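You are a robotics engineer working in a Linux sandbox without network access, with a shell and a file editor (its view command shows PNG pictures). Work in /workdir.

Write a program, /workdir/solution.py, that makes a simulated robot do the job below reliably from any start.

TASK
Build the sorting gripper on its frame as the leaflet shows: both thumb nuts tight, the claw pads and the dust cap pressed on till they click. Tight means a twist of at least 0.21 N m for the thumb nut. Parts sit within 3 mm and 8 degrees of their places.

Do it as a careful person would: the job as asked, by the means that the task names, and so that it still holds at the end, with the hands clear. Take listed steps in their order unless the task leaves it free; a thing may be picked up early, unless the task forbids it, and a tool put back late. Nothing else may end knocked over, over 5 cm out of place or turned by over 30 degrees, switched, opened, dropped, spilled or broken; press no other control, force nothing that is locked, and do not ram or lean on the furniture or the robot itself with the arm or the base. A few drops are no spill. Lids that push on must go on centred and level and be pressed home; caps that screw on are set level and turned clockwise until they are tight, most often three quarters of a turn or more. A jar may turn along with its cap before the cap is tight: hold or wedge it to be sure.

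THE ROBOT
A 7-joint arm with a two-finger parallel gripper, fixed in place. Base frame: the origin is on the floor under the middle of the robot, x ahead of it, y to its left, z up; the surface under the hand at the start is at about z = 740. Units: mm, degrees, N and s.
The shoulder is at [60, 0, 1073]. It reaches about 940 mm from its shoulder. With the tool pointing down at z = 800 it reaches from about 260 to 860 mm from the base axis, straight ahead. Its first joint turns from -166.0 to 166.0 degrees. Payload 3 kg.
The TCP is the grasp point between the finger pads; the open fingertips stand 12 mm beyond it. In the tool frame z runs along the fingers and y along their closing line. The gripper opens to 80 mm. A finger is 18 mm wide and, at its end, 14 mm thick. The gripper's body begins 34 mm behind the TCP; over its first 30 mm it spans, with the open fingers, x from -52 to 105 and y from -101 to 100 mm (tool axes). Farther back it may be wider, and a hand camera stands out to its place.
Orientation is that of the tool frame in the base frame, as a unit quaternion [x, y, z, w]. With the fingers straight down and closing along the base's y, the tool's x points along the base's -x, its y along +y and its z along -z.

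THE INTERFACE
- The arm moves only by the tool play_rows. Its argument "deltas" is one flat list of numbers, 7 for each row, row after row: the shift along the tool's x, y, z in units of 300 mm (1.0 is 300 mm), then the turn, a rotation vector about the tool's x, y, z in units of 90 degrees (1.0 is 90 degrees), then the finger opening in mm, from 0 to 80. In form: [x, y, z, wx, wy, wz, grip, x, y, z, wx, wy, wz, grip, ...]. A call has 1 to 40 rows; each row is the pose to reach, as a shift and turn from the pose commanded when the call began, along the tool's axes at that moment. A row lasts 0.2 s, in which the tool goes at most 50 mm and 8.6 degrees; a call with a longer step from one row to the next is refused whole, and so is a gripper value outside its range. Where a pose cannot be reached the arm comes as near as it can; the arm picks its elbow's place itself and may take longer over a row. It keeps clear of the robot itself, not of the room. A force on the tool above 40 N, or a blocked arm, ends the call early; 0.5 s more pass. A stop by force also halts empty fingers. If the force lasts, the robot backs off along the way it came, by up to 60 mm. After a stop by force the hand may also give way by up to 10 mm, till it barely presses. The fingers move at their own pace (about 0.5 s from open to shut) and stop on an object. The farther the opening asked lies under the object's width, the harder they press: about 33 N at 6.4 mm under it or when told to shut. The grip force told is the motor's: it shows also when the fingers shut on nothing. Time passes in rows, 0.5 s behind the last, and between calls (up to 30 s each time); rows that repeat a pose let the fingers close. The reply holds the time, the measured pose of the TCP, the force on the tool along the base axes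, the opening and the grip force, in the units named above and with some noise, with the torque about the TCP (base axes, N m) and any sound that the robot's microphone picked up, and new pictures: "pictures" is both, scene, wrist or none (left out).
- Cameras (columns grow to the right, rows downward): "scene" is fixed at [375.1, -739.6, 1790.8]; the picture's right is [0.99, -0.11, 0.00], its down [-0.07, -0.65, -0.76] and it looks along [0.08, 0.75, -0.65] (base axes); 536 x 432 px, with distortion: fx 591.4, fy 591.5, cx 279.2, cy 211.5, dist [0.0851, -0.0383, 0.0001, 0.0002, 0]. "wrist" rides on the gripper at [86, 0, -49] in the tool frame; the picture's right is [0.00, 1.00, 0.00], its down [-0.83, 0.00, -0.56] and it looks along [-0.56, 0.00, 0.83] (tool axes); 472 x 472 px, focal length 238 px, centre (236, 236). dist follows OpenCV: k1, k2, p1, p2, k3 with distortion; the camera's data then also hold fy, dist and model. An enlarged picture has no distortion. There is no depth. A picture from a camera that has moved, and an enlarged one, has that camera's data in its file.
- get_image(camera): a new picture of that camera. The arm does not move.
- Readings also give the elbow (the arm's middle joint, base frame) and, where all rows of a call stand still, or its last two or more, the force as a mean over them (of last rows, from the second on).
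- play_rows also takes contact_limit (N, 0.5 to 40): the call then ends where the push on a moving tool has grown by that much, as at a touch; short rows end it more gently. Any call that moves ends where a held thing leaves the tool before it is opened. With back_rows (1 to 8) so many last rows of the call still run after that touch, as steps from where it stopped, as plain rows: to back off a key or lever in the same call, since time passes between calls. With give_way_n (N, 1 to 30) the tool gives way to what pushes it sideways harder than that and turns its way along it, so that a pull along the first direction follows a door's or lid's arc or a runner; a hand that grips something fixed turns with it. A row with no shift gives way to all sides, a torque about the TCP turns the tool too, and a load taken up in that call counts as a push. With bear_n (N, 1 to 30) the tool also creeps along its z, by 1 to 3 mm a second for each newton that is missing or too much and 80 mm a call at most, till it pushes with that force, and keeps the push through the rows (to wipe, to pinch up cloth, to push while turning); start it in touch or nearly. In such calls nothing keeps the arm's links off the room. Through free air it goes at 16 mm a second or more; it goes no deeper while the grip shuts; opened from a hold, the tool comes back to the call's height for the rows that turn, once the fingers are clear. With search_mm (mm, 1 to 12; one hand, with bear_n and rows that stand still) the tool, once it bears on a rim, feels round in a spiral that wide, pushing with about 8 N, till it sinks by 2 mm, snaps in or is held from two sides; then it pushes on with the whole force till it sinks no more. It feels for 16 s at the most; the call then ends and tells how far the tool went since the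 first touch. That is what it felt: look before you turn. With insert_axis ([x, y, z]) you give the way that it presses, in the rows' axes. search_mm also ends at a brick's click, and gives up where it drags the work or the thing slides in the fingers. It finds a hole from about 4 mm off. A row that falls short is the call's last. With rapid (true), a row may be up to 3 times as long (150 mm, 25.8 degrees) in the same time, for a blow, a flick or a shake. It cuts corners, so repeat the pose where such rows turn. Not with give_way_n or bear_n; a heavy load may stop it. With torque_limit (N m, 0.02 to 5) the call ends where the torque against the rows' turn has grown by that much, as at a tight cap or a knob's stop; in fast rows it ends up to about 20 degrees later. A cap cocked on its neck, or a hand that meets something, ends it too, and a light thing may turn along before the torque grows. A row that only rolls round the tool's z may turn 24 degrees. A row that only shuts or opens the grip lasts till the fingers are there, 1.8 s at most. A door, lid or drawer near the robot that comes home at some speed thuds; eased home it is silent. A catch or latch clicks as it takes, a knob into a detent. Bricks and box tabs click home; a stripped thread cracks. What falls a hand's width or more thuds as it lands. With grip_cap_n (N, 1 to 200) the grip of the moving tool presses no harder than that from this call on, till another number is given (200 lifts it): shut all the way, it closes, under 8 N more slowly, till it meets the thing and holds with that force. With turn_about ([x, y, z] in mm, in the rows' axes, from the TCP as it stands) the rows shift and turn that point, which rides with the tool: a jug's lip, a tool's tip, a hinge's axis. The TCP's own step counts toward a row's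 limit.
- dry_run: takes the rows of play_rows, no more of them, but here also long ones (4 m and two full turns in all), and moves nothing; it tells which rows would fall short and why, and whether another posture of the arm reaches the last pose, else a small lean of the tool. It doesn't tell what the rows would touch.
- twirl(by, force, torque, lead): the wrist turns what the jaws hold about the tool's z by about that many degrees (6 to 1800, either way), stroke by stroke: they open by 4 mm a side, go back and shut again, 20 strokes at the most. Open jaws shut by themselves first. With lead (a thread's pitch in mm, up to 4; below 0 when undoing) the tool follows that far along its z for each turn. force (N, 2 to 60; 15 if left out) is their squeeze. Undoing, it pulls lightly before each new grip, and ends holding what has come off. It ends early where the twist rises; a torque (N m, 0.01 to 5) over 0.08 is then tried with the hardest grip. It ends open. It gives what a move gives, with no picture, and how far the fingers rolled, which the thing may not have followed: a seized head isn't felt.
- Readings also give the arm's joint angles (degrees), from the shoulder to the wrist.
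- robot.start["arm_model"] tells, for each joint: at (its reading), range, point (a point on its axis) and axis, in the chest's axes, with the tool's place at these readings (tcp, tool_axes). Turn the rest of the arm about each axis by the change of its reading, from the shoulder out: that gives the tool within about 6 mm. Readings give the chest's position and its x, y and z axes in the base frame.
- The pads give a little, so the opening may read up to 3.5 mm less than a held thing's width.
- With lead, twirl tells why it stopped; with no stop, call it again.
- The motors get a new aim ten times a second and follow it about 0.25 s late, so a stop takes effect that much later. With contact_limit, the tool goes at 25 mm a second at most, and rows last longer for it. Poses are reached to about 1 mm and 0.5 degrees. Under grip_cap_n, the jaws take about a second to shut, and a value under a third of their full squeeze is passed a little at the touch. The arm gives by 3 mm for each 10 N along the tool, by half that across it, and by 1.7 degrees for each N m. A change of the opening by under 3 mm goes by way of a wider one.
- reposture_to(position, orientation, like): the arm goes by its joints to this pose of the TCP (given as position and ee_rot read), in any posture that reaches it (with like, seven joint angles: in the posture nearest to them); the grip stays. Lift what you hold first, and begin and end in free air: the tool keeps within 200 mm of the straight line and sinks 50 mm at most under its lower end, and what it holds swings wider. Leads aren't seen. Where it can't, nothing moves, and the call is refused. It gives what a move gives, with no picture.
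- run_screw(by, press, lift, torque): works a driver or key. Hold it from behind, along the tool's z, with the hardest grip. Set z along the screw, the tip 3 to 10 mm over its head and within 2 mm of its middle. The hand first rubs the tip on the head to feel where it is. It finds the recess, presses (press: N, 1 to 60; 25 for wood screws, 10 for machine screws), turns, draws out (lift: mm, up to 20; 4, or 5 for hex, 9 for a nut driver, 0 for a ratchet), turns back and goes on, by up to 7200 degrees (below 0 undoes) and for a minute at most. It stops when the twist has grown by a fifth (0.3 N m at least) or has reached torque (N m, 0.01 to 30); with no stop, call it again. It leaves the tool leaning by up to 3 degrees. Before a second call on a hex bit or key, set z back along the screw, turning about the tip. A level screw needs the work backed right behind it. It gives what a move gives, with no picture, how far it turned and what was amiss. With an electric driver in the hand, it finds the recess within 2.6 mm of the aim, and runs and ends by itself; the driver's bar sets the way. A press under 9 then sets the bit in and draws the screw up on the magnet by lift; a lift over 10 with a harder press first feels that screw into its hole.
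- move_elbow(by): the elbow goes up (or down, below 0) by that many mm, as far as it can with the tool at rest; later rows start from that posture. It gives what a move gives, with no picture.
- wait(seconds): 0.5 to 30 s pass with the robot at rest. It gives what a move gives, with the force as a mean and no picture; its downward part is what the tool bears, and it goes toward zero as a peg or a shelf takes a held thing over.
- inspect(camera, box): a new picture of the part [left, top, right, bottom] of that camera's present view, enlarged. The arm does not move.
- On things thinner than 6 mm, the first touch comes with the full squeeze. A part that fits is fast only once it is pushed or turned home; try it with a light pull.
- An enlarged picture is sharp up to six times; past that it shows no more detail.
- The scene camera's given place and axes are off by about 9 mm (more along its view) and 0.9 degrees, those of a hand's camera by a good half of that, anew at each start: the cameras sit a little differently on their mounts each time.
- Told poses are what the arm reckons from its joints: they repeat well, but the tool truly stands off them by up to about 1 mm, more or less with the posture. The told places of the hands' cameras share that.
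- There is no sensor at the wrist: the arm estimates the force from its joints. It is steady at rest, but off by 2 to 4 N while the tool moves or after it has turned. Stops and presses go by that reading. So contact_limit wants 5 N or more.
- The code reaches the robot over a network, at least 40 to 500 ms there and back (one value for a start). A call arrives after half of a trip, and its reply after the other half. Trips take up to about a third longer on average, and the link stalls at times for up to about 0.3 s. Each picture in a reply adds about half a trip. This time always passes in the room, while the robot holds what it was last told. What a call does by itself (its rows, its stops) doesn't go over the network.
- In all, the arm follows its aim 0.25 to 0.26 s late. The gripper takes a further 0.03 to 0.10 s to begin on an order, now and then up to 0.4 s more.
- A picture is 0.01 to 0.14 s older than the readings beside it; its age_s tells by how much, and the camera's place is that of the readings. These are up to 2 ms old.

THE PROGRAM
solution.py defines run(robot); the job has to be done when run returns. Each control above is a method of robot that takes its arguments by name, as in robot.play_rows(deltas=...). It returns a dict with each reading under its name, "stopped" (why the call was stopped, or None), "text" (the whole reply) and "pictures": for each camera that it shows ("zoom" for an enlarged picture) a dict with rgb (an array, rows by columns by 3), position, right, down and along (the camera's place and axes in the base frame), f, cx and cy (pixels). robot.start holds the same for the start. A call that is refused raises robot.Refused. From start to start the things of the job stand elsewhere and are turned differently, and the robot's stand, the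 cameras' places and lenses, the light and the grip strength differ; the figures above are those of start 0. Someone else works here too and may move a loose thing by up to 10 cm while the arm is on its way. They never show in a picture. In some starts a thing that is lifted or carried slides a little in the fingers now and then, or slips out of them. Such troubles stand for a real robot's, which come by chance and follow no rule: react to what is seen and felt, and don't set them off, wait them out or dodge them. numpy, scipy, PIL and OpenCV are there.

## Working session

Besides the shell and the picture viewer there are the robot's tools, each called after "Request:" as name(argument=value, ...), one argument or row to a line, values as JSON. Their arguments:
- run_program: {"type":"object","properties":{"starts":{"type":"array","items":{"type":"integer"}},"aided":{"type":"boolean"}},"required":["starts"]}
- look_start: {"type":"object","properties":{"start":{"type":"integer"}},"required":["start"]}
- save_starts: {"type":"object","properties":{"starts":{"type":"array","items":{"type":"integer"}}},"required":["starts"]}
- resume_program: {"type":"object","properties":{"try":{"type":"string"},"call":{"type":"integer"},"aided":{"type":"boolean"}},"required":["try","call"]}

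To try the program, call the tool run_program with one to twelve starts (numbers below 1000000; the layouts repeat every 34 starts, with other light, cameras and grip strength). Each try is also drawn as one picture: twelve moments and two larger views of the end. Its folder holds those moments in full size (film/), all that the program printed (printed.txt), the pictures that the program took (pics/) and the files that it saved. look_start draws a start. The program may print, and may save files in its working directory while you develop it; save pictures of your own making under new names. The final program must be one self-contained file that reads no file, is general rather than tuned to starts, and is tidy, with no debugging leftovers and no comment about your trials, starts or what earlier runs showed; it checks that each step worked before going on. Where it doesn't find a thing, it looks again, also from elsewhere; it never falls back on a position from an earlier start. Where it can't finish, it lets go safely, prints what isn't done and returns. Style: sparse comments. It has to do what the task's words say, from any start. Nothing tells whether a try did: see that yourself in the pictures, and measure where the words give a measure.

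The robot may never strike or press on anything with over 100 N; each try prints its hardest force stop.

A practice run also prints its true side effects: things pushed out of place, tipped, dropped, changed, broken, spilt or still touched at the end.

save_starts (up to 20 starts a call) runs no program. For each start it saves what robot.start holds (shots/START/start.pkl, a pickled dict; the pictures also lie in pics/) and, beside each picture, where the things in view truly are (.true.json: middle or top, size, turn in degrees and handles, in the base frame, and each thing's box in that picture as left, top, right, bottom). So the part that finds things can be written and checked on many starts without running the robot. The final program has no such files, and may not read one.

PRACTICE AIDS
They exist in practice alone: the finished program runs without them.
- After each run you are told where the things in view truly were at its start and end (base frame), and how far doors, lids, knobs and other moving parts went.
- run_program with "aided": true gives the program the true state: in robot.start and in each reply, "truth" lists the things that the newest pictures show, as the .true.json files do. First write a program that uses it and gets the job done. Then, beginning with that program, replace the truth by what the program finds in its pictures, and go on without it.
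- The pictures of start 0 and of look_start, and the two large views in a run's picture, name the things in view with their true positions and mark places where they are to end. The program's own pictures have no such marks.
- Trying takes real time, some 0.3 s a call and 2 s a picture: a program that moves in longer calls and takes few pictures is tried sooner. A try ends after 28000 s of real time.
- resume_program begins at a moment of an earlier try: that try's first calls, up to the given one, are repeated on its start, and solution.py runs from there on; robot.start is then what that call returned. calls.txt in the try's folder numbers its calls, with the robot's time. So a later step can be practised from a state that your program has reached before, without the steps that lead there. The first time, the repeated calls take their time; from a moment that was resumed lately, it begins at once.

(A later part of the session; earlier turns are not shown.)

```bash
cd /workdir && for d in runs/027_start*; do echo $d; grep -E "^wring" $d/log.txt | cut -c1-220; done
```

```text
runs/027_start68
wring [30.8 31.  31.3 31.6 31.6 31.6 31.3 31.  30.8 30.8 31.2 31.3 31.6 31.6 31.6] [ 0.11  0.2   0.07  0.24  0.13  0.12  0.09  0.13 -0.01  0.38  0.31  0.11  0.13  0.15  0.21] 0.28
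wring [30.8 31.  31.3 31.6 31.6 31.6 31.3 31.  30.8 30.9 31.3 31.5 31.6 31.6 31.5] [ 0.23  0.39  0.34  0.23  0.05  0.12  0.03  0.   -0.01  0.32  0.24  0.31  0.2   0.27  0.21] 0.37
runs/027_start69
wring [31.  31.4 31.6 31.7 31.7 31.6 31.4 31.  30.8 31.1 31.4 31.6 31.7 31.7 31.5] [-0.04  0.09  0.21  0.15  0.02  0.04  0.03 -0.03  0.15  0.25  0.24  0.21  0.14  0.1   0.11] 0.24
wring [31.1 31.4 31.6 31.7 31.7 31.5 31.2 30.9 30.8 31.2 31.4 31.6 31.7 31.7 31.5] [ 0.12  0.32  0.25  0.18  0.2   0.09 -0.01  0.02  0.33  0.45  0.22  0.24  0.17  0.07  0.08] 0.38
runs/027_start71
wring [31.  31.4 31.4 31.4 31.4 31.4 30.7 30.7 30.7 30.7 31.  31.4 31.4 31.4 31.4] [ 0.08  0.62  0.28  0.26 -0.01 -0.11 -0.08  0.28  0.45  0.47  0.51  0.31 -0.02  0.04  0.02] 0.58
wring [31.  31.4 31.4 31.4 31.4 31.4 31.  30.7 30.7 30.7 31.  31.4 31.4 31.4 31.4] [0.02 0.24 0.16 0.09 0.24 0.32 0.04 0.11 0.38 0.56 0.57 0.25 0.36 0.1  0.  ] 0.51
runs/027_start72
wring [30.7 30.7 30.7 30.7 30.7 30.7 30.7 30.7 30.7 30.7 30.7 30.7 30.7 30.7 30.7] [-0.06 -0.14 -0.07 -0.01 -0.18 -0.21 -0.13 -0.08 -0.05 -0.08 -0.17 -0.2  -0.03 -0.13 -0.1 ] 0.16
wring [31.3 31.1 30.7 31.1 31.3 31.5 31.5 31.5 31.5 31.3 30.9 30.7 31.1 31.5 31.5] [ 0.   -0.01  0.11  0.47  0.26  0.34  0.25  0.06  0.01  0.   -0.04  0.28  0.35  0.41  0.42] 0.44
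wring [30.7 30.7 30.7 30.7 30.7 30.7 30.7 30.7 30.7 30.7 30.7 30.7 30.7 30.7 30.7] [-0.09 -0.18 -0.09 -0.17 -0.07  0.   -0.01 -0.06 -0.09 -0.06 -0.01  0.    0.06 -0.05  0.12] 0.17
wring [38.  30.7 30.7 30.7 31.1 31.5 31.5 31.5 31.5 31.5 31.1 30.9 30.9 31.3 31.5] [-0.11 -0.28  0.13  0.42  0.18  0.32  0.12 -0.04  0.    0.09  0.05 -0.04  0.26  0.19  0.2 ] 0.5
runs/027_start73
wring [31.2 31.6 31.6 31.6 31.6 31.2 30.8 30.8 31.  31.2 31.6 31.6 31.6 31.6 31.2] [0.18 0.3  0.21 0.25 0.21 0.   0.   0.18 0.36 0.2  0.06 0.11 0.01 0.02 0.11] 0.28
wring [30.8 30.8 31.2 31.6 31.6 31.6 31.6 31.2 31.  30.8 31.  31.2 31.6 31.6 31.6] [ 0.04  0.34  0.22  0.21 -0.09  0.08  0.03 -0.05 -0.11  0.13  0.39  0.15  0.1   0.01 -0.16] 0.36
runs/027_start76
wring [31.  31.  31.2 31.4 31.4 31.2 31.  30.6 30.6 30.6 30.8 31.  31.4 31.4 31.4] [ 0.02  0.29  0.14  0.11  0.1   0.01 -0.04 -0.28  0.24  0.36  0.36  0.21  0.15 -0.08  0.02] 0.52
wring [31.  31.  31.2 31.4 31.4 31.2 31.  30.6 30.6 30.6 30.6 31.  31.2 31.4 31.4] [ 0.1   0.43  0.44  0.3   0.14  0.   -0.04 -0.17  0.37  0.5   0.58  0.52  0.56  0.43  0.26] 0.66
runs/027_start77
wring [31.  31.2 31.4 31.4 31.7 31.4 31.2 30.7 30.7 31.  31.2 31.4 31.7 31.4 31.4] [ 0.05  0.19  0.05  0.02 -0.02 -0.2  -0.28 -0.23  0.11  0.07  0.07 -0.05 -0.04 -0.23 -0.24] 0.38
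wring [30.7 30.7 31.  31.2 31.4 31.7 31.4 31.4 31.2 30.7 30.7 31.2 31.4 31.4 31.7] [-0.13  0.32  0.27  0.21 -0.02 -0.01 -0.17 -0.13 -0.15 -0.16  0.16  0.15  0.08 -0.03 -0.2 ] 0.45
runs/027_start78
wring [30.8 30.8 30.8 30.8 30.8 30.8 30.8 30.8 30.8 30.8 30.8 30.8 30.8 30.8 30.8] [-0.2  -0.11 -0.05 -0.08 -0.09  0.   -0.01  0.06  0.08  0.12  0.02  0.06  0.1   0.13  0.05] 0.27
wring [31.  30.8 30.8 31.  31.1 31.3 31.5 31.5 31.3 31.1 30.8 30.8 31.  31.1 31.3] [0.09 0.07 0.45 0.49 0.54 0.32 0.4  0.3  0.27 0.25 0.2  0.6  0.72 0.66 0.63] 0.61
wring [30.8 30.8 31.1 31.3 31.5 31.7 31.5 31.3 31.1 30.8 30.8 31.1 31.3 31.7 31.7] [-0.06  0.33  0.41  0.26  0.24  0.18  0.13  0.03  0.13  0.06  0.57  0.35  0.24  0.35  0.33] 0.38
runs/027_start89
wring [30.7 30.7 30.7 30.7 30.7 30.7 30.7 30.7 30.7 30.7 30.7 30.7 30.7 30.7 30.7] [-0.35 -0.33 -0.36 -0.21  0.   -0.28 -0.2  -0.11 -0.09 -0.01 -0.14 -0.21 -0.11 -0.08 -0.07] 0.3
wring [30.7 30.7 31.2 31.4 31.7 31.7 31.7 31.4 31.2 30.7 31.  31.2 31.4 31.7 31.7] [-0.15  0.18  0.25  0.29  0.16  0.03 -0.15  0.04 -0.1   0.01  0.28  0.38  0.29  0.29  0.12] 0.39
wring [31.4 31.7 31.7 31.4 31.2 31.  30.7 30.7 31.2 31.4 31.7 31.7 31.7 31.4 31.2] [ 0.06  0.16  0.15  0.    0.2  -0.1   0.24  0.42  0.46  0.29  0.43  0.35  0.35  0.32  0.11] 0.39
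runs/027_start91
wring [30.5 30.8 30.8 30.8 30.8 30.8 30.8 30.8 30.8 30.8 30.8 30.8 30.8 30.8 30.8] [-0.07 -0.15 -0.18 -0.18 -0.11 -0.17 -0.15 -0.07 -0.04 -0.15 -0.02 -0.19 -0.28 -0.21 -0.13] 0.19
wring [31.1 30.8 30.8 30.8 31.1 31.4 31.4 31.4 31.4 31.1 30.8 30.8 31.1 31.4 31.4] [-0.14 -0.18  0.32  0.42  0.32  0.22  0.13  0.07  0.03 -0.08 -0.03  0.38  0.15  0.17  0.14] 0.53
wring [30.8 30.8 31.1 31.4 31.4 31.4 31.4 31.1 30.8 30.8 31.1 31.1 31.4 31.4 31.4] [-0.01  0.47  0.46  0.36  0.22  0.15  0.17  0.12  0.01  0.27  0.23  0.32  0.26  0.28  0.24] 0.4
runs/027_start93
wring [31.2 31.2 31.6 31.6 31.6 31.6 31.2 30.8 30.8 31.2 31.6 31.6 31.6 31.6 31.2] [0.19 0.34 0.29 0.3  0.24 0.18 0.16 0.12 0.6  0.56 0.41 0.35 0.31 0.31 0.3 ] 0.44
wring [30.8 30.8 31.2 31.6 31.6 31.6 31.6 31.2 30.8 30.8 30.8 31.2 31.6 31.6 31.6] [0.02 0.38 0.25 0.28 0.25 0.17 0.23 0.19 0.14 0.48 0.57 0.51 0.48 0.39 0.37] 0.38
runs/027_start96
wring [31.3 31.6 31.6 31.6 31.3 31.3 30.8 30.8 30.8 31.3 31.6 31.6 31.6 31.3 31.3] [0.11 0.33 0.28 0.19 0.24 0.09 0.03 0.39 0.52 0.34 0.34 0.24 0.17 0.13 0.15] 0.4
wring [30.8 30.8 30.8 30.8 30.8 30.8 30.8 30.8 30.8 30.8 30.8 30.8 30.8 30.8 30.8] [0.17 0.21 0.19 0.17 0.16 0.16 0.14 0.13 0.14 0.16 0.14 0.2  0.16 0.15 0.25] 0.06
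wring [31.1 30.8 30.8 31.1 31.3 31.6 31.6 31.6 31.3 31.1 30.8 30.8 31.3 31.3 31.6] [0.1  0.15 0.56 0.54 0.5  0.35 0.36 0.31 0.33 0.22 0.25 0.69 0.6  0.54 0.61] 0.52
```

```bash
cd /workdir && cat src/10_geom.py src/20_kit.py src/25_kinds.py
```

```text
from contextlib import suppress
from functools import cached_property, lru_cache, partial
from itertools import product

import cv2
import numpy as np
from scipy.spatial.transform import Rotation

UP = np.array([0.0, 0.0, 1.0])
TABLE = 740.0


# ---------------------------------------------------------------- poses (4 x 4, mm, degrees)

def pose(x=0.0, y=0.0, z=0.0, yaw=0.0):
    c, s = np.cos(np.radians(yaw)), np.sin(np.radians(yaw))
    return np.array([[c, -s, 0, x], [s, c, 0, y], [0, 0, 1, z], [0, 0, 0, 1.0]])


def twist(v):
    """Pose from a shift and a rotation vector."""
    T = np.eye(4)
    T[:3, :3] = cv2.Rodrigues(np.radians(np.asarray(v[3:6], float)))[0]
    T[:3, 3] = v[:3]
    return T


def inv(T):
    return np.linalg.inv(T)


def apply(T, points):
    return np.asarray(points, float) @ T[:3, :3].T + T[:3, 3]


def shifted(T, by):
    return pose(*by) @ T


def raised(T, dz):
    return pose(z=dz) @ T


def yaw_of(T):
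    return float(np.degrees(np.arctan2(T[1, 0], T[0, 0])))


def tilt_of(T):
    return float(np.degrees(np.arccos(np.clip(T[2, 2], -1, 1))))


def turn_of(T):
    return Rotation.from_matrix(T[:3, :3]).as_rotvec(degrees=True)


def bearing(v):
    return float(np.degrees(np.arctan2(v[1], v[0])))


def wrap(angle, period=360.0):
    return (angle + period / 2) % period - period / 2


def norm(v):
    return np.linalg.norm(v, axis=-1)


def unit(v):
    return v / np.maximum(norm(v), 1e-9)[..., None]


# ---------------------------------------------------------------- solids

def circle(x, y, diameter, n=32):
    a = np.arange(n) * 2 * np.pi / n
    return np.c_[x + diameter / 2 * np.cos(a), y + diameter / 2 * np.sin(a)]


def box(x0, x1, y0, y1):
    return np.array([[x0, y0], [x1, y0], [x1, y1], [x0, y1]], float)


def cross2(a, b):
    return a[..., 0] * b[..., 1] - a[..., 1] * b[..., 0]


def anticlockwise(polygon):
    polygon = np.asarray(polygon, float)
    return polygon if cross2(polygon, np.roll(polygon, -1, 0)).sum() > 0 else polygon[::-1]


def walk(polygon, step):
    """Evenly spaced points on a closed outline, and its direction at each."""
    side = np.roll(polygon, -1, 0) - polygon
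    run = np.r_[0, np.cumsum(norm(side))]
    n = max(12, int(run[-1] / step))
    at = (np.arange(n) + 0.5) * run[-1] / n
    i = np.searchsorted(run, at) - 1
    along = unit(side)[i]
    return polygon[i] + along * (at - run[i])[:, None], along


def inside(polygon, points):
    a, b = polygon, np.roll(polygon, -1, 0)
    x, y = points[:, :1], points[:, 1:2]
    spans = (a[:, 1] > y) != (b[:, 1] > y)
    meet = a[:, 0] + (y - a[:, 1]) * (b[:, 0] - a[:, 0]) / (b[:, 1] - a[:, 1] + 1e-12)
    return (spans & (x < meet)).sum(1) % 2 == 1


def at_height(xy, z):
    return np.c_[xy, np.broadcast_to(z, len(xy))]


def slab(x0, x1, y0, y1, z, step):
    x, y = (np.linspace(a, b, int(abs(b - a) / step) + 2) for a, b in ((x0, x1), (y0, y1)))
    return at_height(np.stack(np.meshgrid(x, y), -1).reshape(-1, 2), z)


class Prism:
    """An upright extrusion. `marks` names the edges worth matching: top, far half of the top, bottom, sides."""

    def __init__(self, outline, z0, z1, holes=(), marks='tbs'):
        self.outline = anticlockwise(outline)
        self.z0, self.z1, self.holes, self.marks = z0, z1, holes, marks

    @cached_property
    def surface(self):
        (x0, y0), (x1, y1) = self.outline.min(0), self.outline.max(0)
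        grid = slab(x0, x1, y0, y1, 0, 2.5)[:, :2]
        rim = walk(self.outline, 2.5)[0]
        return np.vstack([*[at_height(grid[inside(self.outline, grid)], z) for z in (self.z0, self.z1)],
                          *[at_height(rim, z) for z in np.linspace(self.z0, self.z1, 6)]])

    def edges(self, eye, step):
        found = []
        xy, along = walk(self.outline, step)
        facing = cross2(eye[:2] - xy, along) > 0
        for mark, z, open_to_eye in (('t', self.z1, eye[2] > self.z1), ('b', self.z0, eye[2] < self.z0)):
            if mark in self.marks:
                keep = facing | open_to_eye
                found.append((at_height(xy[keep], z), at_height(along[keep], 0)))
                for hole in self.holes if open_to_eye else ():
                    rim, way = walk(hole, step)
                    found.append((at_height(rim, z), at_height(way, 0)))
        if 'f' in self.marks:
            found.append((at_height(xy[~facing], self.z1), at_height(along[~facing], 0)))
            for rim, way in (walk(hole, step) for hole in self.holes):
                near = cross2(eye[:2] - rim, way) > 0
                found.append((at_height(rim[near], self.z1), at_height(way[near], 0)))
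        if 's' in self.marks:
            side = np.roll(self.outline, -1, 0) - self.outline
            front = cross2(eye[:2] - self.outline, side) > 0
            n = max(1, int((self.z1 - self.z0) / step))
            heights = self.z0 + (np.arange(n) + 0.5) * (self.z1 - self.z0) / n
            for corner in self.outline[front != np.roll(front, 1)]:
                found.append((at_height(np.tile(corner, (n, 1)), heights), np.tile(UP, (n, 1))))
        return found

    def hides(self, points, eye):
        ray = eye - points
        dz = np.where(np.abs(ray[:, 2]) < 1e-6, 1e-6, ray[:, 2])
        ta, tb = (self.z0 + 0.05 - points[:, 2]) / dz, (self.z1 - 0.05 - points[:, 2]) / dz
        t0 = np.maximum(np.minimum(ta, tb), 0.4 / norm(ray))
        t1 = np.minimum(np.maximum(ta, tb), 1.0)
        p = points[:, :2] + ray[:, :2] * t0[:, None]
        q = points[:, :2] + ray[:, :2] * t1[:, None]
        near = ((t1 > t0) & (np.minimum(p, q) < self.outline.max(0)).all(1)
                & (np.maximum(p, q) > self.outline.min(0)).all(1))
        hidden = np.zeros(len(points), bool)
        if near.any():
            p, q = p[near, None], q[near, None]
            a, b = self.outline, np.roll(self.outline, -1, 0)
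            cut = ((cross2(b - a, p - a) * cross2(b - a, q - a) < 0)
                   & (cross2(q - p, a - p) * cross2(q - p, b - p) < 0))
            hidden[near] = cut.any(1) | inside(a, p[:, 0])
        return hidden


class Relief:
    """The height of whatever stands at each place, widened by a margin."""
    CELL, HALF = 4.0, 350

    def __init__(self, solids, floor, margin):
        points = np.vstack([apply(T, prism.surface) for shape, T in solids for prism in shape])
        heights = np.full((2 * self.HALF,) * 2, floor, np.float32)
        np.maximum.at(heights, self.cells(points), points[:, 2].astype(np.float32))
        n = 2 * round(margin / self.CELL) + 1
        self.heights = cv2.dilate(heights, cv2.getStructuringElement(cv2.MORPH_ELLIPSE, (n, n)))

    def cells(self, points):
        at = np.clip((points[..., :2] / self.CELL + self.HALF).astype(int), 0, 2 * self.HALF - 1)
        return at[..., 0], at[..., 1]

    def __call__(self, points):
        return self.heights[self.cells(points)]


def hidden_by(shape, T, points, eye):
    back = inv(T)
    points, eye = apply(back, points), apply(back, eye)
    return np.any([prism.hides(points, eye) for prism in shape], 0)


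def visible_edges(shape, T, view, step, others=()):
    """Edge points and directions of a shape, in its own axes, that a view should show."""
    eye = apply(inv(T), view.eye)
    found = [e for prism in shape for e in prism.edges(eye, step)]
    points, along = np.vstack([e[0] for e in found]), np.vstack([e[1] for e in found])
    keep = view.shows(apply(T, points))
    points, along = points[keep], along[keep]
    keep = np.ones(len(points), bool)
    for other, place in [(shape, T), *others, *view.blockers]:
        keep &= ~hidden_by(other, place, apply(T, points), view.eye)
    return points[keep], along[keep]


# ---------------------------------------------------------------- the kit
# Frame axes: origin on the table midway between the posts, y towards the air cylinder.

def arc(x, y, radius, first, last, n):
    a = np.radians(np.linspace(first, last, n))
    return np.c_[x + radius * np.cos(a), y + radius * np.sin(a)]


def slot(a, b, width):
    way = bearing(np.subtract(b, a))
    return np.vstack([arc(*b, width / 2, way - 90, way + 90, 9), arc(*a, width / 2, way + 90, way + 270, 9)])


def pin(x, y, diameter, z0, z1, chamfer=1.2):
    return [Prism(circle(x, y, diameter), z0, z1 - 1.6 * chamfer, marks='s'),
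            Prism(circle(x, y, diameter - 2 * chamfer), z1 - 1.6 * chamfer, z1, marks='t')]


SIDES = (-1, 1)
DECK = [(60, -18), (85, 28), (85, 52), (36, 124), (-36, 124), (-85, 52), (-85, 28), (-60, -18)]
POST_TOP = 78.6


def frame_shape():
    shape = [Prism(box(-95, 95, -178, 195), 0, 6.2), Prism(DECK, 19, 25.4, marks='t'),
             Prism(box(-25.9, 25.9, 72.1, 99.8), 25.4, 28.5, marks='t'), *pin(0, 85, 10, 28.5, 41.7, 1),
             Prism(box(-8, 8, 100, 112), 28, 38, marks=''), Prism(box(-23, 23, 112, 182), 19, 61, marks=''),
             Prism(box(-30, 30, 124, 184), 6, 25.4, marks=''),
             Prism(circle(0, 0, 20.8, 6)[:, ::-1] + [0, 162], 61, 65.5), *pin(0, 162, 10, 65.5, 76.6)]
    for s in SIDES:
        shape += [Prism(box(23 * s, 57 * s, -168, -118), 6.2, 28.4, marks='ts'),
                  Prism(box(29.2 * s, 33.7 * s, 60.5, 103.7), 25.4, 33.2),
                  Prism(circle(40 * s, 0, 9.9), 25.4, 62, marks='s'),
                  Prism(circle(40 * s, 0, 9), 62, 76, marks=''),
                  Prism(circle(40 * s, 0, 6), 76, POST_TOP, marks='t'),
                  *pin(28.75 * s, -159, 5.9, 28.4, 37, 1), *pin(51.25 * s, -159, 5.9, 28.4, 37, 1)]
    return shape


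def claw_shape(side):
    flip = np.array([side, 1])
    outline = np.vstack([arc(0, 0, 19, 86, 251.5, 12),
                         [(15.9, -59.7), (-7.1, -97.7), (-7.1, -165.3), (0, -172), (7.1, -165.3), (7.1, -105.3)],
                         arc(30, -59.9, 12, -43, 26.6, 5), arc(0, 0, 19, -30.2, 22.4, 4),
                         arc(30, 40, 10.9, -36.9, 143.1, 11)])
    holes = [circle(0, 0, 18.6), circle(30 * side, -59.9, 7.3), circle(19 * side, -40, 7.3)]
    return [Prism(outline * flip, 0, 14, holes), *pin(30 * side, 40, 8, 14, 30), *pin(0, -128, 6, 14, 19, 0.75)]


FRAME = frame_shape()
BUSH = [Prism(circle(0, 0, 32, 48), 0, 3), Prism(circle(0, 0, 18, 48), 3, 17.6, [circle(0, 0, 10.8)])]
SPACER = [Prism(circle(0, 0, 23, 48), 0, 17.2, [circle(0, 0, 10.8)])]
YOKE = [Prism(box(-27.9, 27.9, -11.95, 11.95), 0, 13.7, [circle(0, 0, 11.2)]),
        *pin(-18, 0, 8, 13.7, 30), *pin(18, 0, 8, 13.7, 30)]
LINK = [Prism(slot((-34.4, 0), (34.4, 0), 18), 0.3, 9.7, [circle(34.4 * s, 0, 9.3) for s in SIDES])]
COVER = [Prism(DECK, 0, 5.6, [circle(40 * s, 0, 11.4) for s in SIDES]
               + [slot((22 * s, y + 14), (46 * s, y), 6) for s in SIDES for y in (32, 48, 64)], marks='t'),
         Prism(box(-8, 8, 27, 80), 5.6, 28, marks='')]
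LOBES = circle(0, 0, 2, 72) * np.tile([15.75, 15.05, 14.43, 14.05, 14.43, 15.05], 12)[:, None]
NUT = [Prism(0.98 * LOBES, 5.5, 15.8, [circle(0, 0, 9.3)], marks='f'), Prism(LOBES, 5.5, 14.8, marks='bs'),
       Prism(circle(0, 0, 22.8), 0.6, 5.5, [circle(0, 0, 9.3)], marks='b')]
PAD = [Prism(box(-14.65, 14.65, -17.9, 17.9), 11.3, 18.55, [circle(0, 0, 7)], marks='ts'),
       *[Prism(box(7.65 * s, 14.65 * s, -17.9, 17.9), 0.2, 11.3, marks='bs') for s in SIDES]]
CAP = [Prism(circle(0, 0, 18.95, 48), 0.2, 14.8, [circle(0, 0, 11)], marks='bs'),
       Prism(circle(0, 0, 17.8, 48), 14.8, 16.8, marks='f')]

# The leaflet is a leaning board; its axes start at the middle of its lower edge, y to the back.
LEAFLET = [Prism(box(-210, 210, 0, 298), -3, 0, marks='t')]
LEAFLET_LEAN = twist([0, 0, 8, 60, 0, 0])
LEAFLET_BULK = [Prism(box(-213, 213, -8, 303), -110, 1)]


class Grip:
    """Where the fingers hold a part, in its axes. The fingertips go to `tip`, or at need `spare` higher."""

    def __init__(self, x, y, tip, width, headings, spare=4.0):
        self.x, self.y, self.tip, self.width, self.headings, self.spare = x, y, tip, width, headings, spare


class Pinch:
    """A line along which the fingers can close on a part that lies on its side or upside down."""

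    def __init__(self, point, width, headings, roll=0.0):
        self.point, self.width, self.headings, self.roll = point, width, headings, roll


class Kind:
    """`period` is the turn after which the part looks the same again; 0 for a round one.

    `tilts` are the turns about its x and y at which it may lie after a fall."""

    def __init__(self, name, shape, count, colour, anchor, period, tilts, grips, pinches):
        self.name, self.shape, self.count, self.colour = name, shape, count, colour
        self.anchor, self.period, self.grips, self.pinches = np.array(anchor, float), period, grips, pinches
        self.tilts = [twist([0, 0, 0, 0, b, 0]) @ twist([0, 0, 0, a, 0, 0]) for a, b in tilts]
        self.skin = np.vstack([at_height(walk(p.outline, 4)[0], z) for p in shape for z in (p.z0, p.z1)])
        self.bulk = np.vstack([p.surface[::7 + len(p.surface) // 150] for p in shape])
        self.middle = (self.skin.min(0) + self.skin.max(0)) / 2
        self.radius = float(norm((self.skin - self.middle)[:, :2]).max())
        self.step = self.radius / 80 + 0.6
        self.yaws = np.arange(0, period or 1, np.clip(200 / self.radius, 2.5, 10))
        self.face = np.vstack([at_height(xy + 2.0 * way[:, ::-1] * [-1, 1], shape[0].z1)
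                               for xy, way in [walk(shape[0].outline, 4)]])


ANY_WAY = tuple(range(0, 360, 10))
FLATS = tuple(range(15, 360, 30))
OVER_X = [(a, 0) for a in np.linspace(0, 180, 9)]
OVER_Y = [(0, b) for b in np.linspace(22.5, 157.5, 7)]
REVERSIBLE = ('link', 'spacer')
KINDS = {kind.name: kind for kind in [
    Kind('bush', BUSH, 2, 'brass', (0, 0, 3), 0, OVER_X,
         [Grip(0, 0, 10, 18, ANY_WAY, 2)], [Pinch((0, 0, 1.5), 32, ANY_WAY)]),
    *[Kind(name, claw_shape(s), 1, 'orange', (12 * s, -25, 14), 360, product(range(-24, 25, 8), range(-44, 45, 22)),
           [Grip(14.1 * s, -30.6, 4.5, 24, (90 + 28.6 * s, 270 + 28.6 * s)), Grip(0, -116, 4.5, 14, (90, 270))],
           [Pinch((x * s, y, 7), 14, (0, ), roll) for x, y in ((14, -30), (30, -60)) for roll in (90, -90)])
      for name, s in (('left claw', -1), ('right claw', 1))],
    Kind('yoke', YOKE, 1, 'grey', (0, 0, 13.7), 180, product((0, 30, 60, 90, 119, 150), (0, -18, 18, -40, 40, 90)),
         [Grip(0, 0, 8.5, 56, (90, 270), 1), Grip(0, 0, 5, 24, (0, 180)), *[Grip(18 * s, 0, 17, 8, FLATS) for s in SIDES]],
         [Pinch((0, 0, 7), 56, (90, 270)), Pinch((0, 0, 7), 24, (0, 180)), Pinch((0, 0, 7), 14, (0, 180), 90)]),
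    Kind('link', LINK, 2, 'blue', (0, 0, 10), 180, product((-45, 0, 45, 90), (0, 10, 20, 32, 45)),
         [Grip(x, 0, 2.5, 18, (0, 180), 2) for x in (0, -18, 18, -31, 31)],
         [Pinch((x, 0, 5), 10, (0, 180), 90) for x in (0, -22, 22)]),
    Kind('spacer', SPACER, 2, 'black', (0, 0, 12), 0, OVER_X[:5],
         [Grip(0, 0, 4, 23, ANY_WAY)], [Pinch((0, 0, 8.6), 23, ANY_WAY), Pinch((0, 0, 8.6), 17.5, (0, 180), 90)]),
    Kind('cover', COVER, 1, 'grey', (0, 53, 5), 360, product(range(-30, 31, 10), repeat=2),
         [*[Grip(0, y, 9, 16, (90, 270), 8) for y in (50, 39, 68)], Grip(0, 53.5, 9, 54.5, (0, 180), 8)], []),
    Kind('nut', NUT, 2, 'brass', (9, 0, 15.8), 30, OVER_X,
         [Grip(0, 0, 3, 31, FLATS)], [Pinch((0, 0, 10.5), 31, ANY_WAY)]),
    Kind('pad', PAD, 2, 'black', (0, 0, 14), 180, OVER_X + OVER_Y,
         [Grip(0, 0, 5, 29, (90, 270)), Grip(0, 0, 5, 36, (0, 180))],
         [Pinch((0, 0, 10), 29, (90, 270)), Pinch((0, 0, 13), 36, (0, 180))]),
    Kind('cap', CAP, 1, 'red', (0, 0, 12), 0, OVER_X,
         [Grip(0, 0, 4, 19, ANY_WAY)], [Pinch((0, 0, 8), 19, ANY_WAY), Pinch((0, 0, 8.5), 17, (0, 180), 90)]),
]}


class Step:
    """A part's seat on the frame, and the heights at which it meets pins, posts or bushes on its way down."""

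    def __init__(self, name, kind, seat, *entries):
        self.name, self.kind, self.seat = name, KINDS[kind], seat
        self.entries = np.subtract(entries, seat[2, 3])
        self.drop = self.entries[0]


PAIR = (('left', -1), ('right', 1))
STEPS = [
    *[Step(f'{side} bush', 'bush', pose(40 * s, 0, 25.4), POST_TOP) for side, s in PAIR],
    *[Step(f'{side} claw', f'{side} claw', pose(40 * s, 0, 28.5), POST_TOP, 43) for side, s in PAIR],
    Step('yoke', 'yoke', pose(0, 85, 28.6), 42),
    *[Step(f'{side} link', 'link', pose(44 * s, 62.5, 42.4, -40.87 * s), 58.6) for side, s in PAIR],
    *[Step(f'{side} spacer', 'spacer', pose(40 * s, 0, 43.3), POST_TOP) for side, s in PAIR],
    Step('cover', 'cover', pose(0, 0, 60.6), POST_TOP),
    *[Step(f'{side} nut', 'nut', pose(40 * s, 0, 66.3), POST_TOP) for side, s in PAIR],
    Step('cap', 'cap', pose(0, 162, 65.7), 76.6),
    *[Step(f'{side} pad', 'pad', pose(40 * s, -128, 30.5), 47.5) for side, s in PAIR],
]
```

```bash
cd /workdir && cat src/40_arm.py src/50_bench.py
```

```text
# ---------------------------------------------------------------- the hand and the arm

TIP = 12.0
SHOULDER = np.array([60.0, 0.0, 1073.0])
DOWN = np.diag([-1.0, 1.0, -1.0, 1.0])
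CAMERA = np.array([[0, -0.82682, -0.56246, 86], [1, 0, 0, 0], [0, -0.56246, 0.82682, -49], [0, 0, 0, 1]])


def tool_at(x, y, z, heading, lean=0.0, roll=0.0):
    """Fingers down, the camera looking towards `heading`; `lean` tips the fingers away from that."""
    return pose(x, y, z, heading) @ DOWN @ twist([0, 0, 0, roll, 0, 0]) @ twist([0, 0, 0, 0, lean, 0])


def facing(way, distance, height):
    return tool_at(*apply(pose(*SHOULDER[:2], TABLE, way), (distance, 0, height)), way)


def heading_of(T):
    q = Rotation.from_matrix((T @ DOWN)[:3, :3]).as_quat()
    return float(np.degrees(2 * np.arctan2(q[2], q[3])))


def outward(point):
    return bearing(point[:2] - SHOULDER[:2])


def distance_out(point):
    return float(norm(point[:2] - SHOULDER[:2]))


def wrist_turn(T):
    """The hand's heading against the arm's, unwrapped over the last joint's range."""
    return wrap(heading_of(T) - outward(T[:3, 3]) - 45) + 45


def posture(T):
    """Shoulder-to-wrist distance, the last joint's turn and the wrist's height over the table, with the elbow up."""
    z = T[:3, 2]
    axis = T[:3, 3] - 207 * z - SHOULDER
    forearm = unit(axis * [1, 1, 0])
    for _ in range(3):
        offset = unit(forearm - (forearm @ z) * z)
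        wrist = axis - 88 * offset
        d = norm(wrist)
        bend = np.arccos(np.clip((d * d + 392.8 ** 2 - 326.6 ** 2) / (2 * d * 392.8), -1, 1))
        pitch = max(np.arcsin(wrist[2] / d) - bend - 0.212, -1.0, np.arcsin(max(z[2], -1)) + 0.15)
        forearm = unit(wrist * [1, 1, 0]) * np.cos(pitch) + UP * np.sin(pitch)
    turn = np.degrees(np.arctan2(np.cross(offset, T[:3, 0]) @ z, -offset @ T[:3, 0]))
    return d, wrap(turn - 45) + 45, SHOULDER[2] + wrist[2] - TABLE


def in_reach(T, spare=0.0):
    stretch, turn, height = posture(T)
    return 204 + spare < stretch < 717.5 - spare and -113 + spare < turn < 203 - spare and height > 100


def hand_shape(opening):
    shape = [Prism(box(-24, 24, -103, 103), -105, -34)]
    for s in SIDES:
        inner = opening / 2
        shape += [Prism(box(-9.5, 9.5, s * (inner - 0.3), s * (inner + 15)), -7, TIP + 0.5),
                  Prism(box(-11, 11, s * (inner + 8), s * (inner + 27)), -34, -7)]
    return shape


BODY_SKIN = np.vstack([slab(-21, 21, -101, 101, -34, 7), slab(-52, -30, -17, 17, -44, 9),
                       slab(70, 106, -20, 20, -46, 9), slab(70, 108, -20, 20, -80, 20),
                       *[at_height(walk(box(-32, 32, -104, 104), 20)[0], z) for z in (-65, -105)],
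                       *[at_height(circle(0, 0, d, 24), z) for d, z in ((180, -135), (150, -200), (150, -270))]])


def hand_skin(opening):
    fingers = [slab(-9, 9, s * opening / 2, s * (opening / 2 + np.interp(z, (-23, TIP), (26.5, 14))), z, 5)
               for s in SIDES for z in (TIP, 8, 3, -3, -10, -17, -25)]
    return np.vstack([BODY_SKIN, *fingers])


def clearance(points, solids, enough=20.0):
    """Least distance from the points to the solids or to the space under them, capped at `enough`."""
    least = enough
    for shape, T in solids:
        local = apply(inv(T), points)
        for prism in shape:
            low = np.r_[prism.outline.min(0), prism.z0 - 100 * (T[2, 2] > 0.9)]
            high = np.r_[prism.outline.max(0), prism.z1]
            near = local[((local > low - least) & (local < high + least)).all(1)]
            if len(near):
                side = np.roll(prism.outline, -1, 0) - prism.outline
                rel = near[:, None, :2] - prism.outline
                t = np.clip((rel * side).sum(-1) / np.maximum((side * side).sum(-1), 1e-9), 0, 1)
                flat = norm(rel - t[..., None] * side).min(1) * ~inside(prism.outline, near)
                upright = np.maximum(0, np.maximum(low[2] - near[:, 2], near[:, 2] - high[2]))
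                least = min(least, float(np.hypot(flat, upright).min()))
    return least


def between(A, B, spacing=25.0, bend=np.zeros(3)):
    """Poses from A to B, turning the hand the way that its last joint can; `bend` draws the middle aside."""
    turns = np.array([wrist_turn(A), wrist_turn(B)])
    leans = np.array([turn_of(inv(tool_at(0, 0, 0, heading_of(T))) @ T) for T in (A, B)])
    length = norm(B[:3, 3] - A[:3, 3]) + 3 * norm(bend)
    t = np.linspace(0, 1, int(max(length / spacing, np.ptp(turns) / 6, norm(leans[1] - leans[0]) / 4)) + 2)
    shares = np.c_[1 - t, t]
    path = np.tile(np.eye(4), (len(t), 1, 1))
    path[:, :3, 3] = shares @ [A[:3, 3], B[:3, 3]] + np.outer(4 * t * (1 - t), bend)
    x, y, _ = (path[:, :3, 3] - SHOULDER).T
    headings = Rotation.from_rotvec(np.outer(np.arctan2(y, x) + np.radians(shares @ turns), UP))
    path[:, :3, :3] = headings.as_matrix() @ DOWN[:3, :3] @ Rotation.from_rotvec(np.radians(shares @ leans)).as_matrix()
    return path


class Setback(Exception):
    """A step did not work out; it may be tried again."""


class Arm:
    def __init__(self, robot):
        self.robot = robot
        self.heard, self.fell_short = '', False
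        self.read(robot.start)
        self.opening = min(self.width, 80.0)

    def read(self, reply):
        self.reply = reply
        self.T = pose(*reply['position'])
        self.T[:3, :3] = Rotation.from_quat(reply['ee_rot']).as_matrix()
        self.joints = np.array(reply['joint angles'], float)
        self.width = float(reply['grip_width'])
        self.torque = float(reply['moment'][2])
        self.stopped = reply['stopped']
        self.heard += str(reply.get('heard') or '')
        self.fell_short |= 'out of reach' in reply['text']
        debug_reply(reply)

    @property
    def height(self):
        return self.T[2, 3]

    def play(self, poses, openings=None, **options):
        steps = [inv(self.T) @ T for T in poses]
        openings = openings or [self.opening] * len(poses)
        rows = [np.r_[step[:3, 3] / 300, turn_of(step) / 90, opening] for step, opening in zip(steps, openings)]
        self.opening = openings[-1]
        try:
            self.read(self.robot.play_rows(deltas=np.ravel(rows).tolist(), **options))
        except self.robot.Refused as why:
            raise Setback(f'a move was refused ({why})')
        return not self.stopped

    def follow(self, path, speed=220.0, **options):
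        """Through the poses, easing in and out. False if something stopped the move."""
        path = [self.T, *path]
        legs = [inv(a) @ b for a, b in zip(path, path[1:])]
        legs = [np.r_[leg[:3, 3], turn_of(leg)] for leg in legs]
        ends = np.cumsum([0] + [max(norm(leg[:3]) / (0.2 * speed), norm(leg[3:]) / 7.8, 1e-6) for leg in legs])
        pace = np.ones(int(np.ceil(ends[-1])))
        if speed > 60:
            pace = np.r_[0.4, pace, 0.4]
        poses = []
        for at in np.cumsum(pace) * ends[-1] / pace.sum():
            i = min(np.searchsorted(ends, at), len(legs)) - 1
            poses.append(path[i] @ twist(legs[i] * (at - ends[i]) / (ends[i + 1] - ends[i])))
        while poses:
            n = 1
            while n < min(40, len(poses)) and norm(turn_of(inv(self.T) @ poses[n])) < 160:
                n += 1
            if not self.play(poses[:n], **options):
                return False
            poses = poses[n:]
        return True

    def move(self, T, speed=220.0, **options):
        return self.follow(between(self.T, T)[1:], speed, **options)

    def lower(self, T, limit, speed=25.0):
        """Down to T or to a touch. Returns the height that is left."""
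        self.move(T, speed, contact_limit=limit)
        for _ in range(3):
            before = self.height
            if not self.stopped or 'left the tool' in self.stopped or before - T[2, 3] < 2:
                break
            self.move(raised(self.T, T[2, 3] - before), speed, contact_limit=limit)
            if before - self.height < 1:
                break
        return self.height - T[2, 3]

    def bear(self, newtons, poses=None, **options):
        self.play(poses or [self.T] * 5, bear_n=newtons, insert_axis=(-self.T[2, :3]).tolist(), **options)

    def set_opening(self, opening):
        self.play([self.T] * 2, [float(np.clip(opening, 0, 80))] * 2)

    def draw_back(self, distance, way=UP):
        """Takes the empty hand out from between things. Fingers that catch are opened further."""
        start = self.T
        for _ in range(4):
            if (self.width < self.opening + 2.5 and self.move(shifted(start, 8 * way), 25, contact_limit=15)
                    and self.move(shifted(start, distance * way), 100)):
                return
            self.set_opening(self.width + 5)
        raise Setback('the fingers are caught')

    def rest(self):
        self.read(self.robot.wait(seconds=0.5))

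# ---------------------------------------------------------------- what is known of the bench

ON_TABLE = (8, 8, 0, 0, 0, 10)
TABLE_EDGE = -220.0
REST = (0, -70, 260, 90)


class Part:
    def __init__(self, kind, T, score=1.0):
        self.kind, self.T, self.score = kind, T, score
        self.width = None

    @property
    def stands_on_table(self):
        return abs(self.middle[2] - TABLE - self.kind.middle[2]) < 2 and tilt_of(self.T) < 130 / self.kind.radius

    @property
    def middle(self):
        return apply(self.T, self.kind.middle)

    @property
    def solid(self):
        return self.kind.shape, self.T

    @property
    def skin(self):
        return apply(self.T, self.kind.skin)

    def on_table(self):
        return Part(self.kind, raised(self.T, TABLE - self.skin[:, 2].min()))

    def overlaps(self, other):
        if norm(self.middle - other.middle) > self.kind.radius + other.kind.radius:
            return False
        return any(inside(a.kind.shape[0].outline, apply(inv(a.T) @ b.T, b.kind.face)).mean() > 0.12
                   for a, b in ((self, other), (other, self)))


def colour_share(kind, T, view):
    face = apply(T, kind.face)
    face = face[view.shows(face)]
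    if len(face) < 0.6 * len(kind.face):
        return 0.0
    px = np.rint(view.project(face)).astype(int)
    return float(view.mask(kind.colour)[px[:, 1], px[:, 0]].mean())


def detect(view, kinds, allowed):
    """The parts of these kinds that lie on the table within the allowed pixels."""
    found = []
    for kind in kinds:
        mask = view.mask(kind.colour) & allowed
        if kind.colour == 'grey':
            n = int(np.clip(0.8 * kind.radius * view.f / (view.eye[2] - TABLE), 9, 151))
            mask &= cv2.blur(view.edge_maps().max(0), (n, n)) > 0.2
        for rough, T in search(kind.shape, view, TABLE, mask, kind.anchor, kind.yaws, keep=kind.count + 3):
            if rough > 0.3:
                T, score = fit(kind.shape, T, [view], ON_TABLE, (5, 2.5), kind.radius / 25 + 0.8)
                if score > 0.45 and colour_share(kind, T, view) > 0.5:
                    found.append(Part(kind, T, score))
    return found


def likeliest(parts, used):
    """Of overlapping finds the best one, and no more of a kind than the kit has left."""
    kept = []
    for part in sorted(parts, key=lambda p: -p.score - 0.002 * p.kind.radius):
        known = sum(p.kind is part.kind for p in [*used, *kept])
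        if known < part.kind.count and not any(part.overlaps(p) for p in kept):
            kept.append(part)
    return kept


class Bench:
    """The frame, the leaflet and the parts, as the cameras found them, and the ways between them."""

    def __init__(self, robot):
        self.robot, self.arm = robot, Arm(robot)
        self.mount = np.eye(4)
        self.frame = self.leaflet = self.white = None
        self.loose, self.fitted = [], {}
        self.held = None

    def solids(self, but=None):
        fixed = [(FRAME, self.frame), (LEAFLET_BULK, self.leaflet)]
        return fixed + [p.solid for p in [*self.loose, *self.fitted.values()] if p is not but]

    def carried(self):
        return [(self.held.kind.shape, self.arm.T @ self.held.T)] if self.held else []

    # ---- moving

    def route(self, goal):
        """A way that clears everything, or None. A held part stays low and, where it can, over bare table."""
        start, held = self.arm.T, self.held
        hand = hand_skin(max(self.arm.width, self.arm.opening))[::2]
        load = apply(held.T, held.kind.bulk) if held else np.zeros((1, 3))
        margin = 10 + 0.08 * held.kind.radius if held else 16
        relief = Relief(self.solids(), TABLE, margin)
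        chord = (goal - start)[:3, 3] * [1, 1, 0]
        ways = []
        for along, aside in product((0, -0.2, 0.2, -0.4, 0.4), (0, *np.outer(SIDES, (25, 50, 85, 130, 190, 270)).flat)):
            path = between(start, goal, 12, along * chord + aside * unit(np.cross(UP, chord)))
            points = np.vstack([load, hand]) @ path[:, :3, :3].transpose(0, 2, 1) + path[:, None, :3, 3]
            below = relief(points)
            needed = path[:, 2, 3] + (np.maximum(below, TABLE + 24) + margin - points[..., 2]).max(1)
            kept = [0, -1] if held else slice(None)
            needed[kept] = np.maximum(needed[kept], path[kept, 2, 3])
            steps = np.r_[0, norm(np.diff(points[..., :2], axis=0)).mean(1)]
            run = np.cumsum(steps)
            path[:, 2, 3] = (needed - (1.5 if held else 0.5) * np.abs(run - run[:, None])).max(1)
            risk = (np.sqrt((below[:, :len(load)] > TABLE + 1).mean(1))
                    + 2 * (apply(inv(self.frame), path[:, :3, 3])[:, 1] < TABLE_EDGE + 55))
            ways.append((steps @ (1 + 5 * risk * bool(held)) + np.abs(np.diff(path[:, 2, 3])).sum() / 2, path))
        ways.sort(key=lambda way: way[0])
        for spare, (_, path) in product((-2, -10), ways):
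            if all(in_reach(T, spare) for T in path[1:]):
                return [*path, goal]
        return None

    def travel(self, goal, speed=220.0):
        path = self.route(goal)
        if not path:
            raise Setback('there is no clear way for the hand')
        self.arm.follow(path, speed)
        stopped = self.arm.stopped
        self.arm.rest()
        if stopped:
            raise Setback(f'stopped on the way ({stopped})')

    def over_frame(self, x, y, z, heading):
        """A tool pose in the frame's axes, drawn in to where the arm reaches."""
        T = self.frame @ tool_at(x, y, z, heading)
        for _ in range(60):
            if in_reach(T, 8):
                break
            T[:2, 3] += unit(T[:2, 3] - SHOULDER[:2]) * 10 * np.sign(500 - distance_out(T[:3, 3]))
        return T

    def straighten_arm(self, spot):
        """The upper arm rolls aside as the hand swings round, which costs reach. Undoes that, high up and facing a spot."""
        arm = self.arm
        if abs(arm.joints[2]) < 35 and distance_out(spot) > 400:
            return
        self.travel(facing(outward(spot), 430, 260))
        debug('straighten', arm.joints)
        if abs(arm.joints[2]) > 15:
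            like = [outward(spot), *(arm.joints[1:] * (1, 0, 1, 0, 1, 1)).tolist()]
            with suppress(self.robot.Refused):
                arm.read(self.robot.reposture_to(position=arm.reply['position'], orientation=arm.reply['ee_rot'], like=like))
            debug('straight', arm.joints)

    # ---- looking

    def wrist_view(self, picture):
        axes = np.c_[picture['right'], picture['down'], picture['along']]
        self.arm.T[:3, :3] = Rotation.from_matrix(axes @ CAMERA[:3, :3].T).as_matrix()
        hand = hand_shape(self.arm.width), self.arm.T.copy()
        view = View({**picture, 'position': apply(self.arm.T, CAMERA[:3, 3])}, self.mount, [hand])
        view.white = self.white
        return view

    def wide(self):
        return self.wrist_view(self.robot.get_image(camera='wrist')['pictures']['wrist'])

    def enlarged(self, middle, half):
        size = len(self.robot.start['pictures']['wrist']['rgb'])
        half = int(np.clip(half, size / 12, size / 2))
        x, y = np.clip(np.rint(middle), half, size - half).astype(int).tolist()
        return self.robot.inspect(camera='wrist', box=[x - half, y - half, x + half, y + half])['pictures']['zoom']

    def close_up(self, points, margin=8):
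        """An enlarged wrist picture that just holds these points."""
        lens = self.robot.start['pictures']['wrist']
        local = apply(inv(self.arm.T @ CAMERA @ self.mount), points)
        px = local[:, :2] / np.maximum(local[:, 2:], 5) * lens['f'] + [lens['cx'], lens['cy']]
        px = np.clip(px, 0, len(lens['rgb']))
        half = np.ptp(px, axis=0).max() / 2 + margin
        if half > 0.42 * len(lens['rgb']):
            return self.wide()
        return self.wrist_view(self.enlarged((px.min(0) + px.max(0)) / 2, half))

    def mosaic(self):
        """The wrist picture at twice the resolution, pieced together from enlargements."""
        picture = self.robot.get_image(camera='wrist')['pictures']['wrist']
        size = len(picture['rgb'])
        whole = {**picture, **{key: 2 * picture[key] for key in ('f', 'cx', 'cy')}}
        whole['rgb'] = cv2.resize(np.ascontiguousarray(picture['rgb']), None, fx=2, fy=2, interpolation=cv2.INTER_CUBIC)
        for middle in ((0.25, 0.7), (0.75, 0.7), (0.25, 0.25), (0.75, 0.25)):
            piece = self.enlarged(np.multiply(middle, size), size / 4 + 2)
            k = whole['f'] / piece['f']
            place = np.array([[k, 0, whole['cx'] - 0.5 - k * (piece['cx'] - 0.5)],
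                              [0, k, whole['cy'] - 0.5 - k * (piece['cy'] - 0.5)]])
            cv2.warpAffine(np.ascontiguousarray(piece['rgb']), place, (2 * size, 2 * size), whole['rgb'],
                           cv2.INTER_LINEAR, cv2.BORDER_TRANSPARENT)
        return self.wrist_view(whole)

    def look_round(self, spot, radius, height):
        """Pictures of a spot's surroundings from up to three sides."""
        x, y, z = apply(inv(self.frame), spot)
        ahead = outward(spot) - yaw_of(self.frame)
        turns = (-70, 20, 110)[::1 if wrist_turn(self.arm.T) < 20 else -1]
        self.arm.opening, views = 80.0, []
        for turn in turns:
            places = (self.over_frame(x, y - back, z + height + up, ahead + turn)
                      for back in range(0, 300, 25) for up in (0, 40))
            place = next((T for T in places if clearance(apply(T, hand_skin(80)), self.solids()) >= 20), None)
            if place is not None:
                self.travel(place)
                views.append(self.close_up(at_height(circle(*spot[:2], 2 * radius), spot[2])))
        return views

    def table_pixels(self, view, centre=None, radius=0.0):
        """The pixels that show bare table or loose parts, optionally only around a spot."""
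        px = np.stack(np.meshgrid(*map(np.arange, view.size)), -1)
        spots = view.on_level(px, TABLE + 10)
        local = apply(inv(self.frame), spots)
        allowed = (np.abs(local[..., 0]) < 720) & (local[..., 1] > -290) & (local[..., 1] < 520)
        allowed &= norm(spots - view.eye) < 2.3 * (view.eye[2] - TABLE)
        if centre is not None:
            allowed &= norm((spots - centre)[..., :2]) < radius
        built = [(FRAME, self.frame), *[p.solid for p in self.fitted.values()]]
        return allowed & ~silhouettes(view, [*built, (LEAFLET, self.leaflet), *view.blockers])

    def find_frame_in(self, picture):
        view = View(undistorted(picture))
        view.white = table_white([view])
        slate = cv2.erode(view.mask('slate').astype(np.uint8), np.ones((7, 7))) > 0
        fits = [fit(FRAME, T, [view], (20, 20, 15, 0, 0, 5), (12, 6), 5)
                for _, T in search(FRAME, view, TABLE, slate, (0, -70, 6), range(0, 360, 3), keep=2)]
        T, score = max(fits, key=lambda f: f[1], default=(None, 0))
        if score < 0.5:
            return False
        self.frame = raised(T, TABLE - T[2, 3])
        behind = apply(inv(T), view.on_level(np.stack(np.meshgrid(*map(np.arange, view.size)), -1), T[2, 3]))
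        behind = (np.abs(behind[..., 0]) < 300) & (np.abs(behind[..., 1] - 300) < 130)
        fits = [fit(LEAFLET, L, [view], (10, 10, 3, 0.3, 3, 3), (12, 6), 5) for _, L in
                search(LEAFLET, view, T[2, 3], behind, (0, 0, 0), yaw_of(T) + np.arange(-36, 36, 1.5), LEAFLET_LEAN, keep=2)]
        L, score = max(fits, key=lambda f: f[1], default=(None, 0))
        if score > 0.6:
            self.leaflet = self.frame @ inv(T) @ L
        return score > 0.6

    def overviews(self):
        yield self.robot.start['pictures']['scene']
        for way in outward(self.arm.T[:3, 3]) * 0.3 + np.array([0, 45, 90, -45, -90]):
            self.arm.move(raised(self.arm.T, TABLE + 400 - self.arm.height))
            self.arm.move(facing(way, 400, 400))
            for camera in ('scene', 'wrist'):
                yield self.robot.get_image(camera=camera)['pictures'][camera]

    def find_frame(self):
        if not any(self.find_frame_in(picture) and self.calibrate() for picture in self.overviews()):
            raise Setback('the frame and the leaflet were not found')

    def calibrate(self):
        """Views of the frame from three sides give both its place and how the wrist camera sits. True if they agree."""
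        leaflet, self.mount = inv(self.frame) @ self.leaflet, np.eye(4)
        self.travel(self.over_frame(*REST))
        views = [self.wide()]
        near = silhouettes(views[0], [([Prism(circle(0, -70, 160), 5, 6)], self.frame)])
        found = search(FRAME, views[0], TABLE, near, (0, -70, 6), yaw_of(self.frame) + np.arange(-4.5, 5, 1.5))
        if not found:
            return False
        T, score = max((fit(FRAME, T, views, (15, 15, 15, 1, 1, 3), (12, 6, 3), 4) for _, T in found), key=lambda f: f[1])
        self.frame = pose(*T[:2, 3], TABLE, yaw_of(T))
        self.leaflet = self.frame @ leaflet
        self.mount = inv(views[0].told) @ self.frame @ inv(T) @ views[0].T
        views[0].remount(self.mount)
        ahead = outward(self.frame[:3, 3]) - yaw_of(self.frame)
        for heading, height in ((ahead + 100, 170), (ahead + 10, 135), (ahead - 80, 170)):
            self.travel(self.over_frame(0, 0, height, heading))
            views += [self.wide(), self.close_up(apply(self.frame, at_height(box(-50, 50, -18, 105), 30)))]
        self.frame, self.mount = fit_with_mount(FRAME, self.frame, self.mount, views, (14, 10, 6, 3, 1.5))
        self.leaflet = self.frame @ leaflet
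        T, score = fit(LEAFLET, self.leaflet, views[:1], (15, 15, 0, 0, 0, 3), (30, 15, 6), 6, about=inv(LEAFLET_LEAN))
        debug('leaflet', score, T[:3, 3] - self.leaflet[:3, 3], yaw_of(T) - yaw_of(self.leaflet))
        debug_keep('leaflet', views[0], self.leaflet, T)
        if score > 0.6:
            self.leaflet = T
        score = fit(FRAME, self.frame, views, (0.01,) * 6, (1.5,), 4)[1]
        debug('calibrated', score, self.frame[:3, 3], yaw_of(self.frame), self.mount[:3, 3], turn_of(self.mount))
        return score > 0.55

    def survey_from(self, x, y, z, heading, but=None):
        self.arm.opening = 80.0
        self.travel(self.over_frame(x, y, z, heading))
        view = self.mosaic()
        allowed = self.table_pixels(view)
        if self.white is None:
            bare = self.table_pixels(view, apply(self.frame, (x, 0, 0)), 170)
            view.white = self.white = np.log(np.median(view.rgb[bare], 0) + 6).astype(np.float32)
        debug_keep('survey', view, self.frame, self.leaflet)
        for part in self.loose:
            if view.shows(part.middle) and allowed[tuple(view.project(part.middle).astype(int)[::-1])]:
                part.score = min(part.score, 0.5)
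        used = list(self.fitted.values())
        kinds = [kind for kind in KINDS.values() if sum(p.kind is kind for p in used) < kind.count and kind is not but]
        self.loose = likeliest(self.loose + detect(view, kinds, allowed), used)
        debug('survey', [(p.kind.name, round(p.score, 2)) for p in self.loose if p.score < 0.6], len(self.loose))
```

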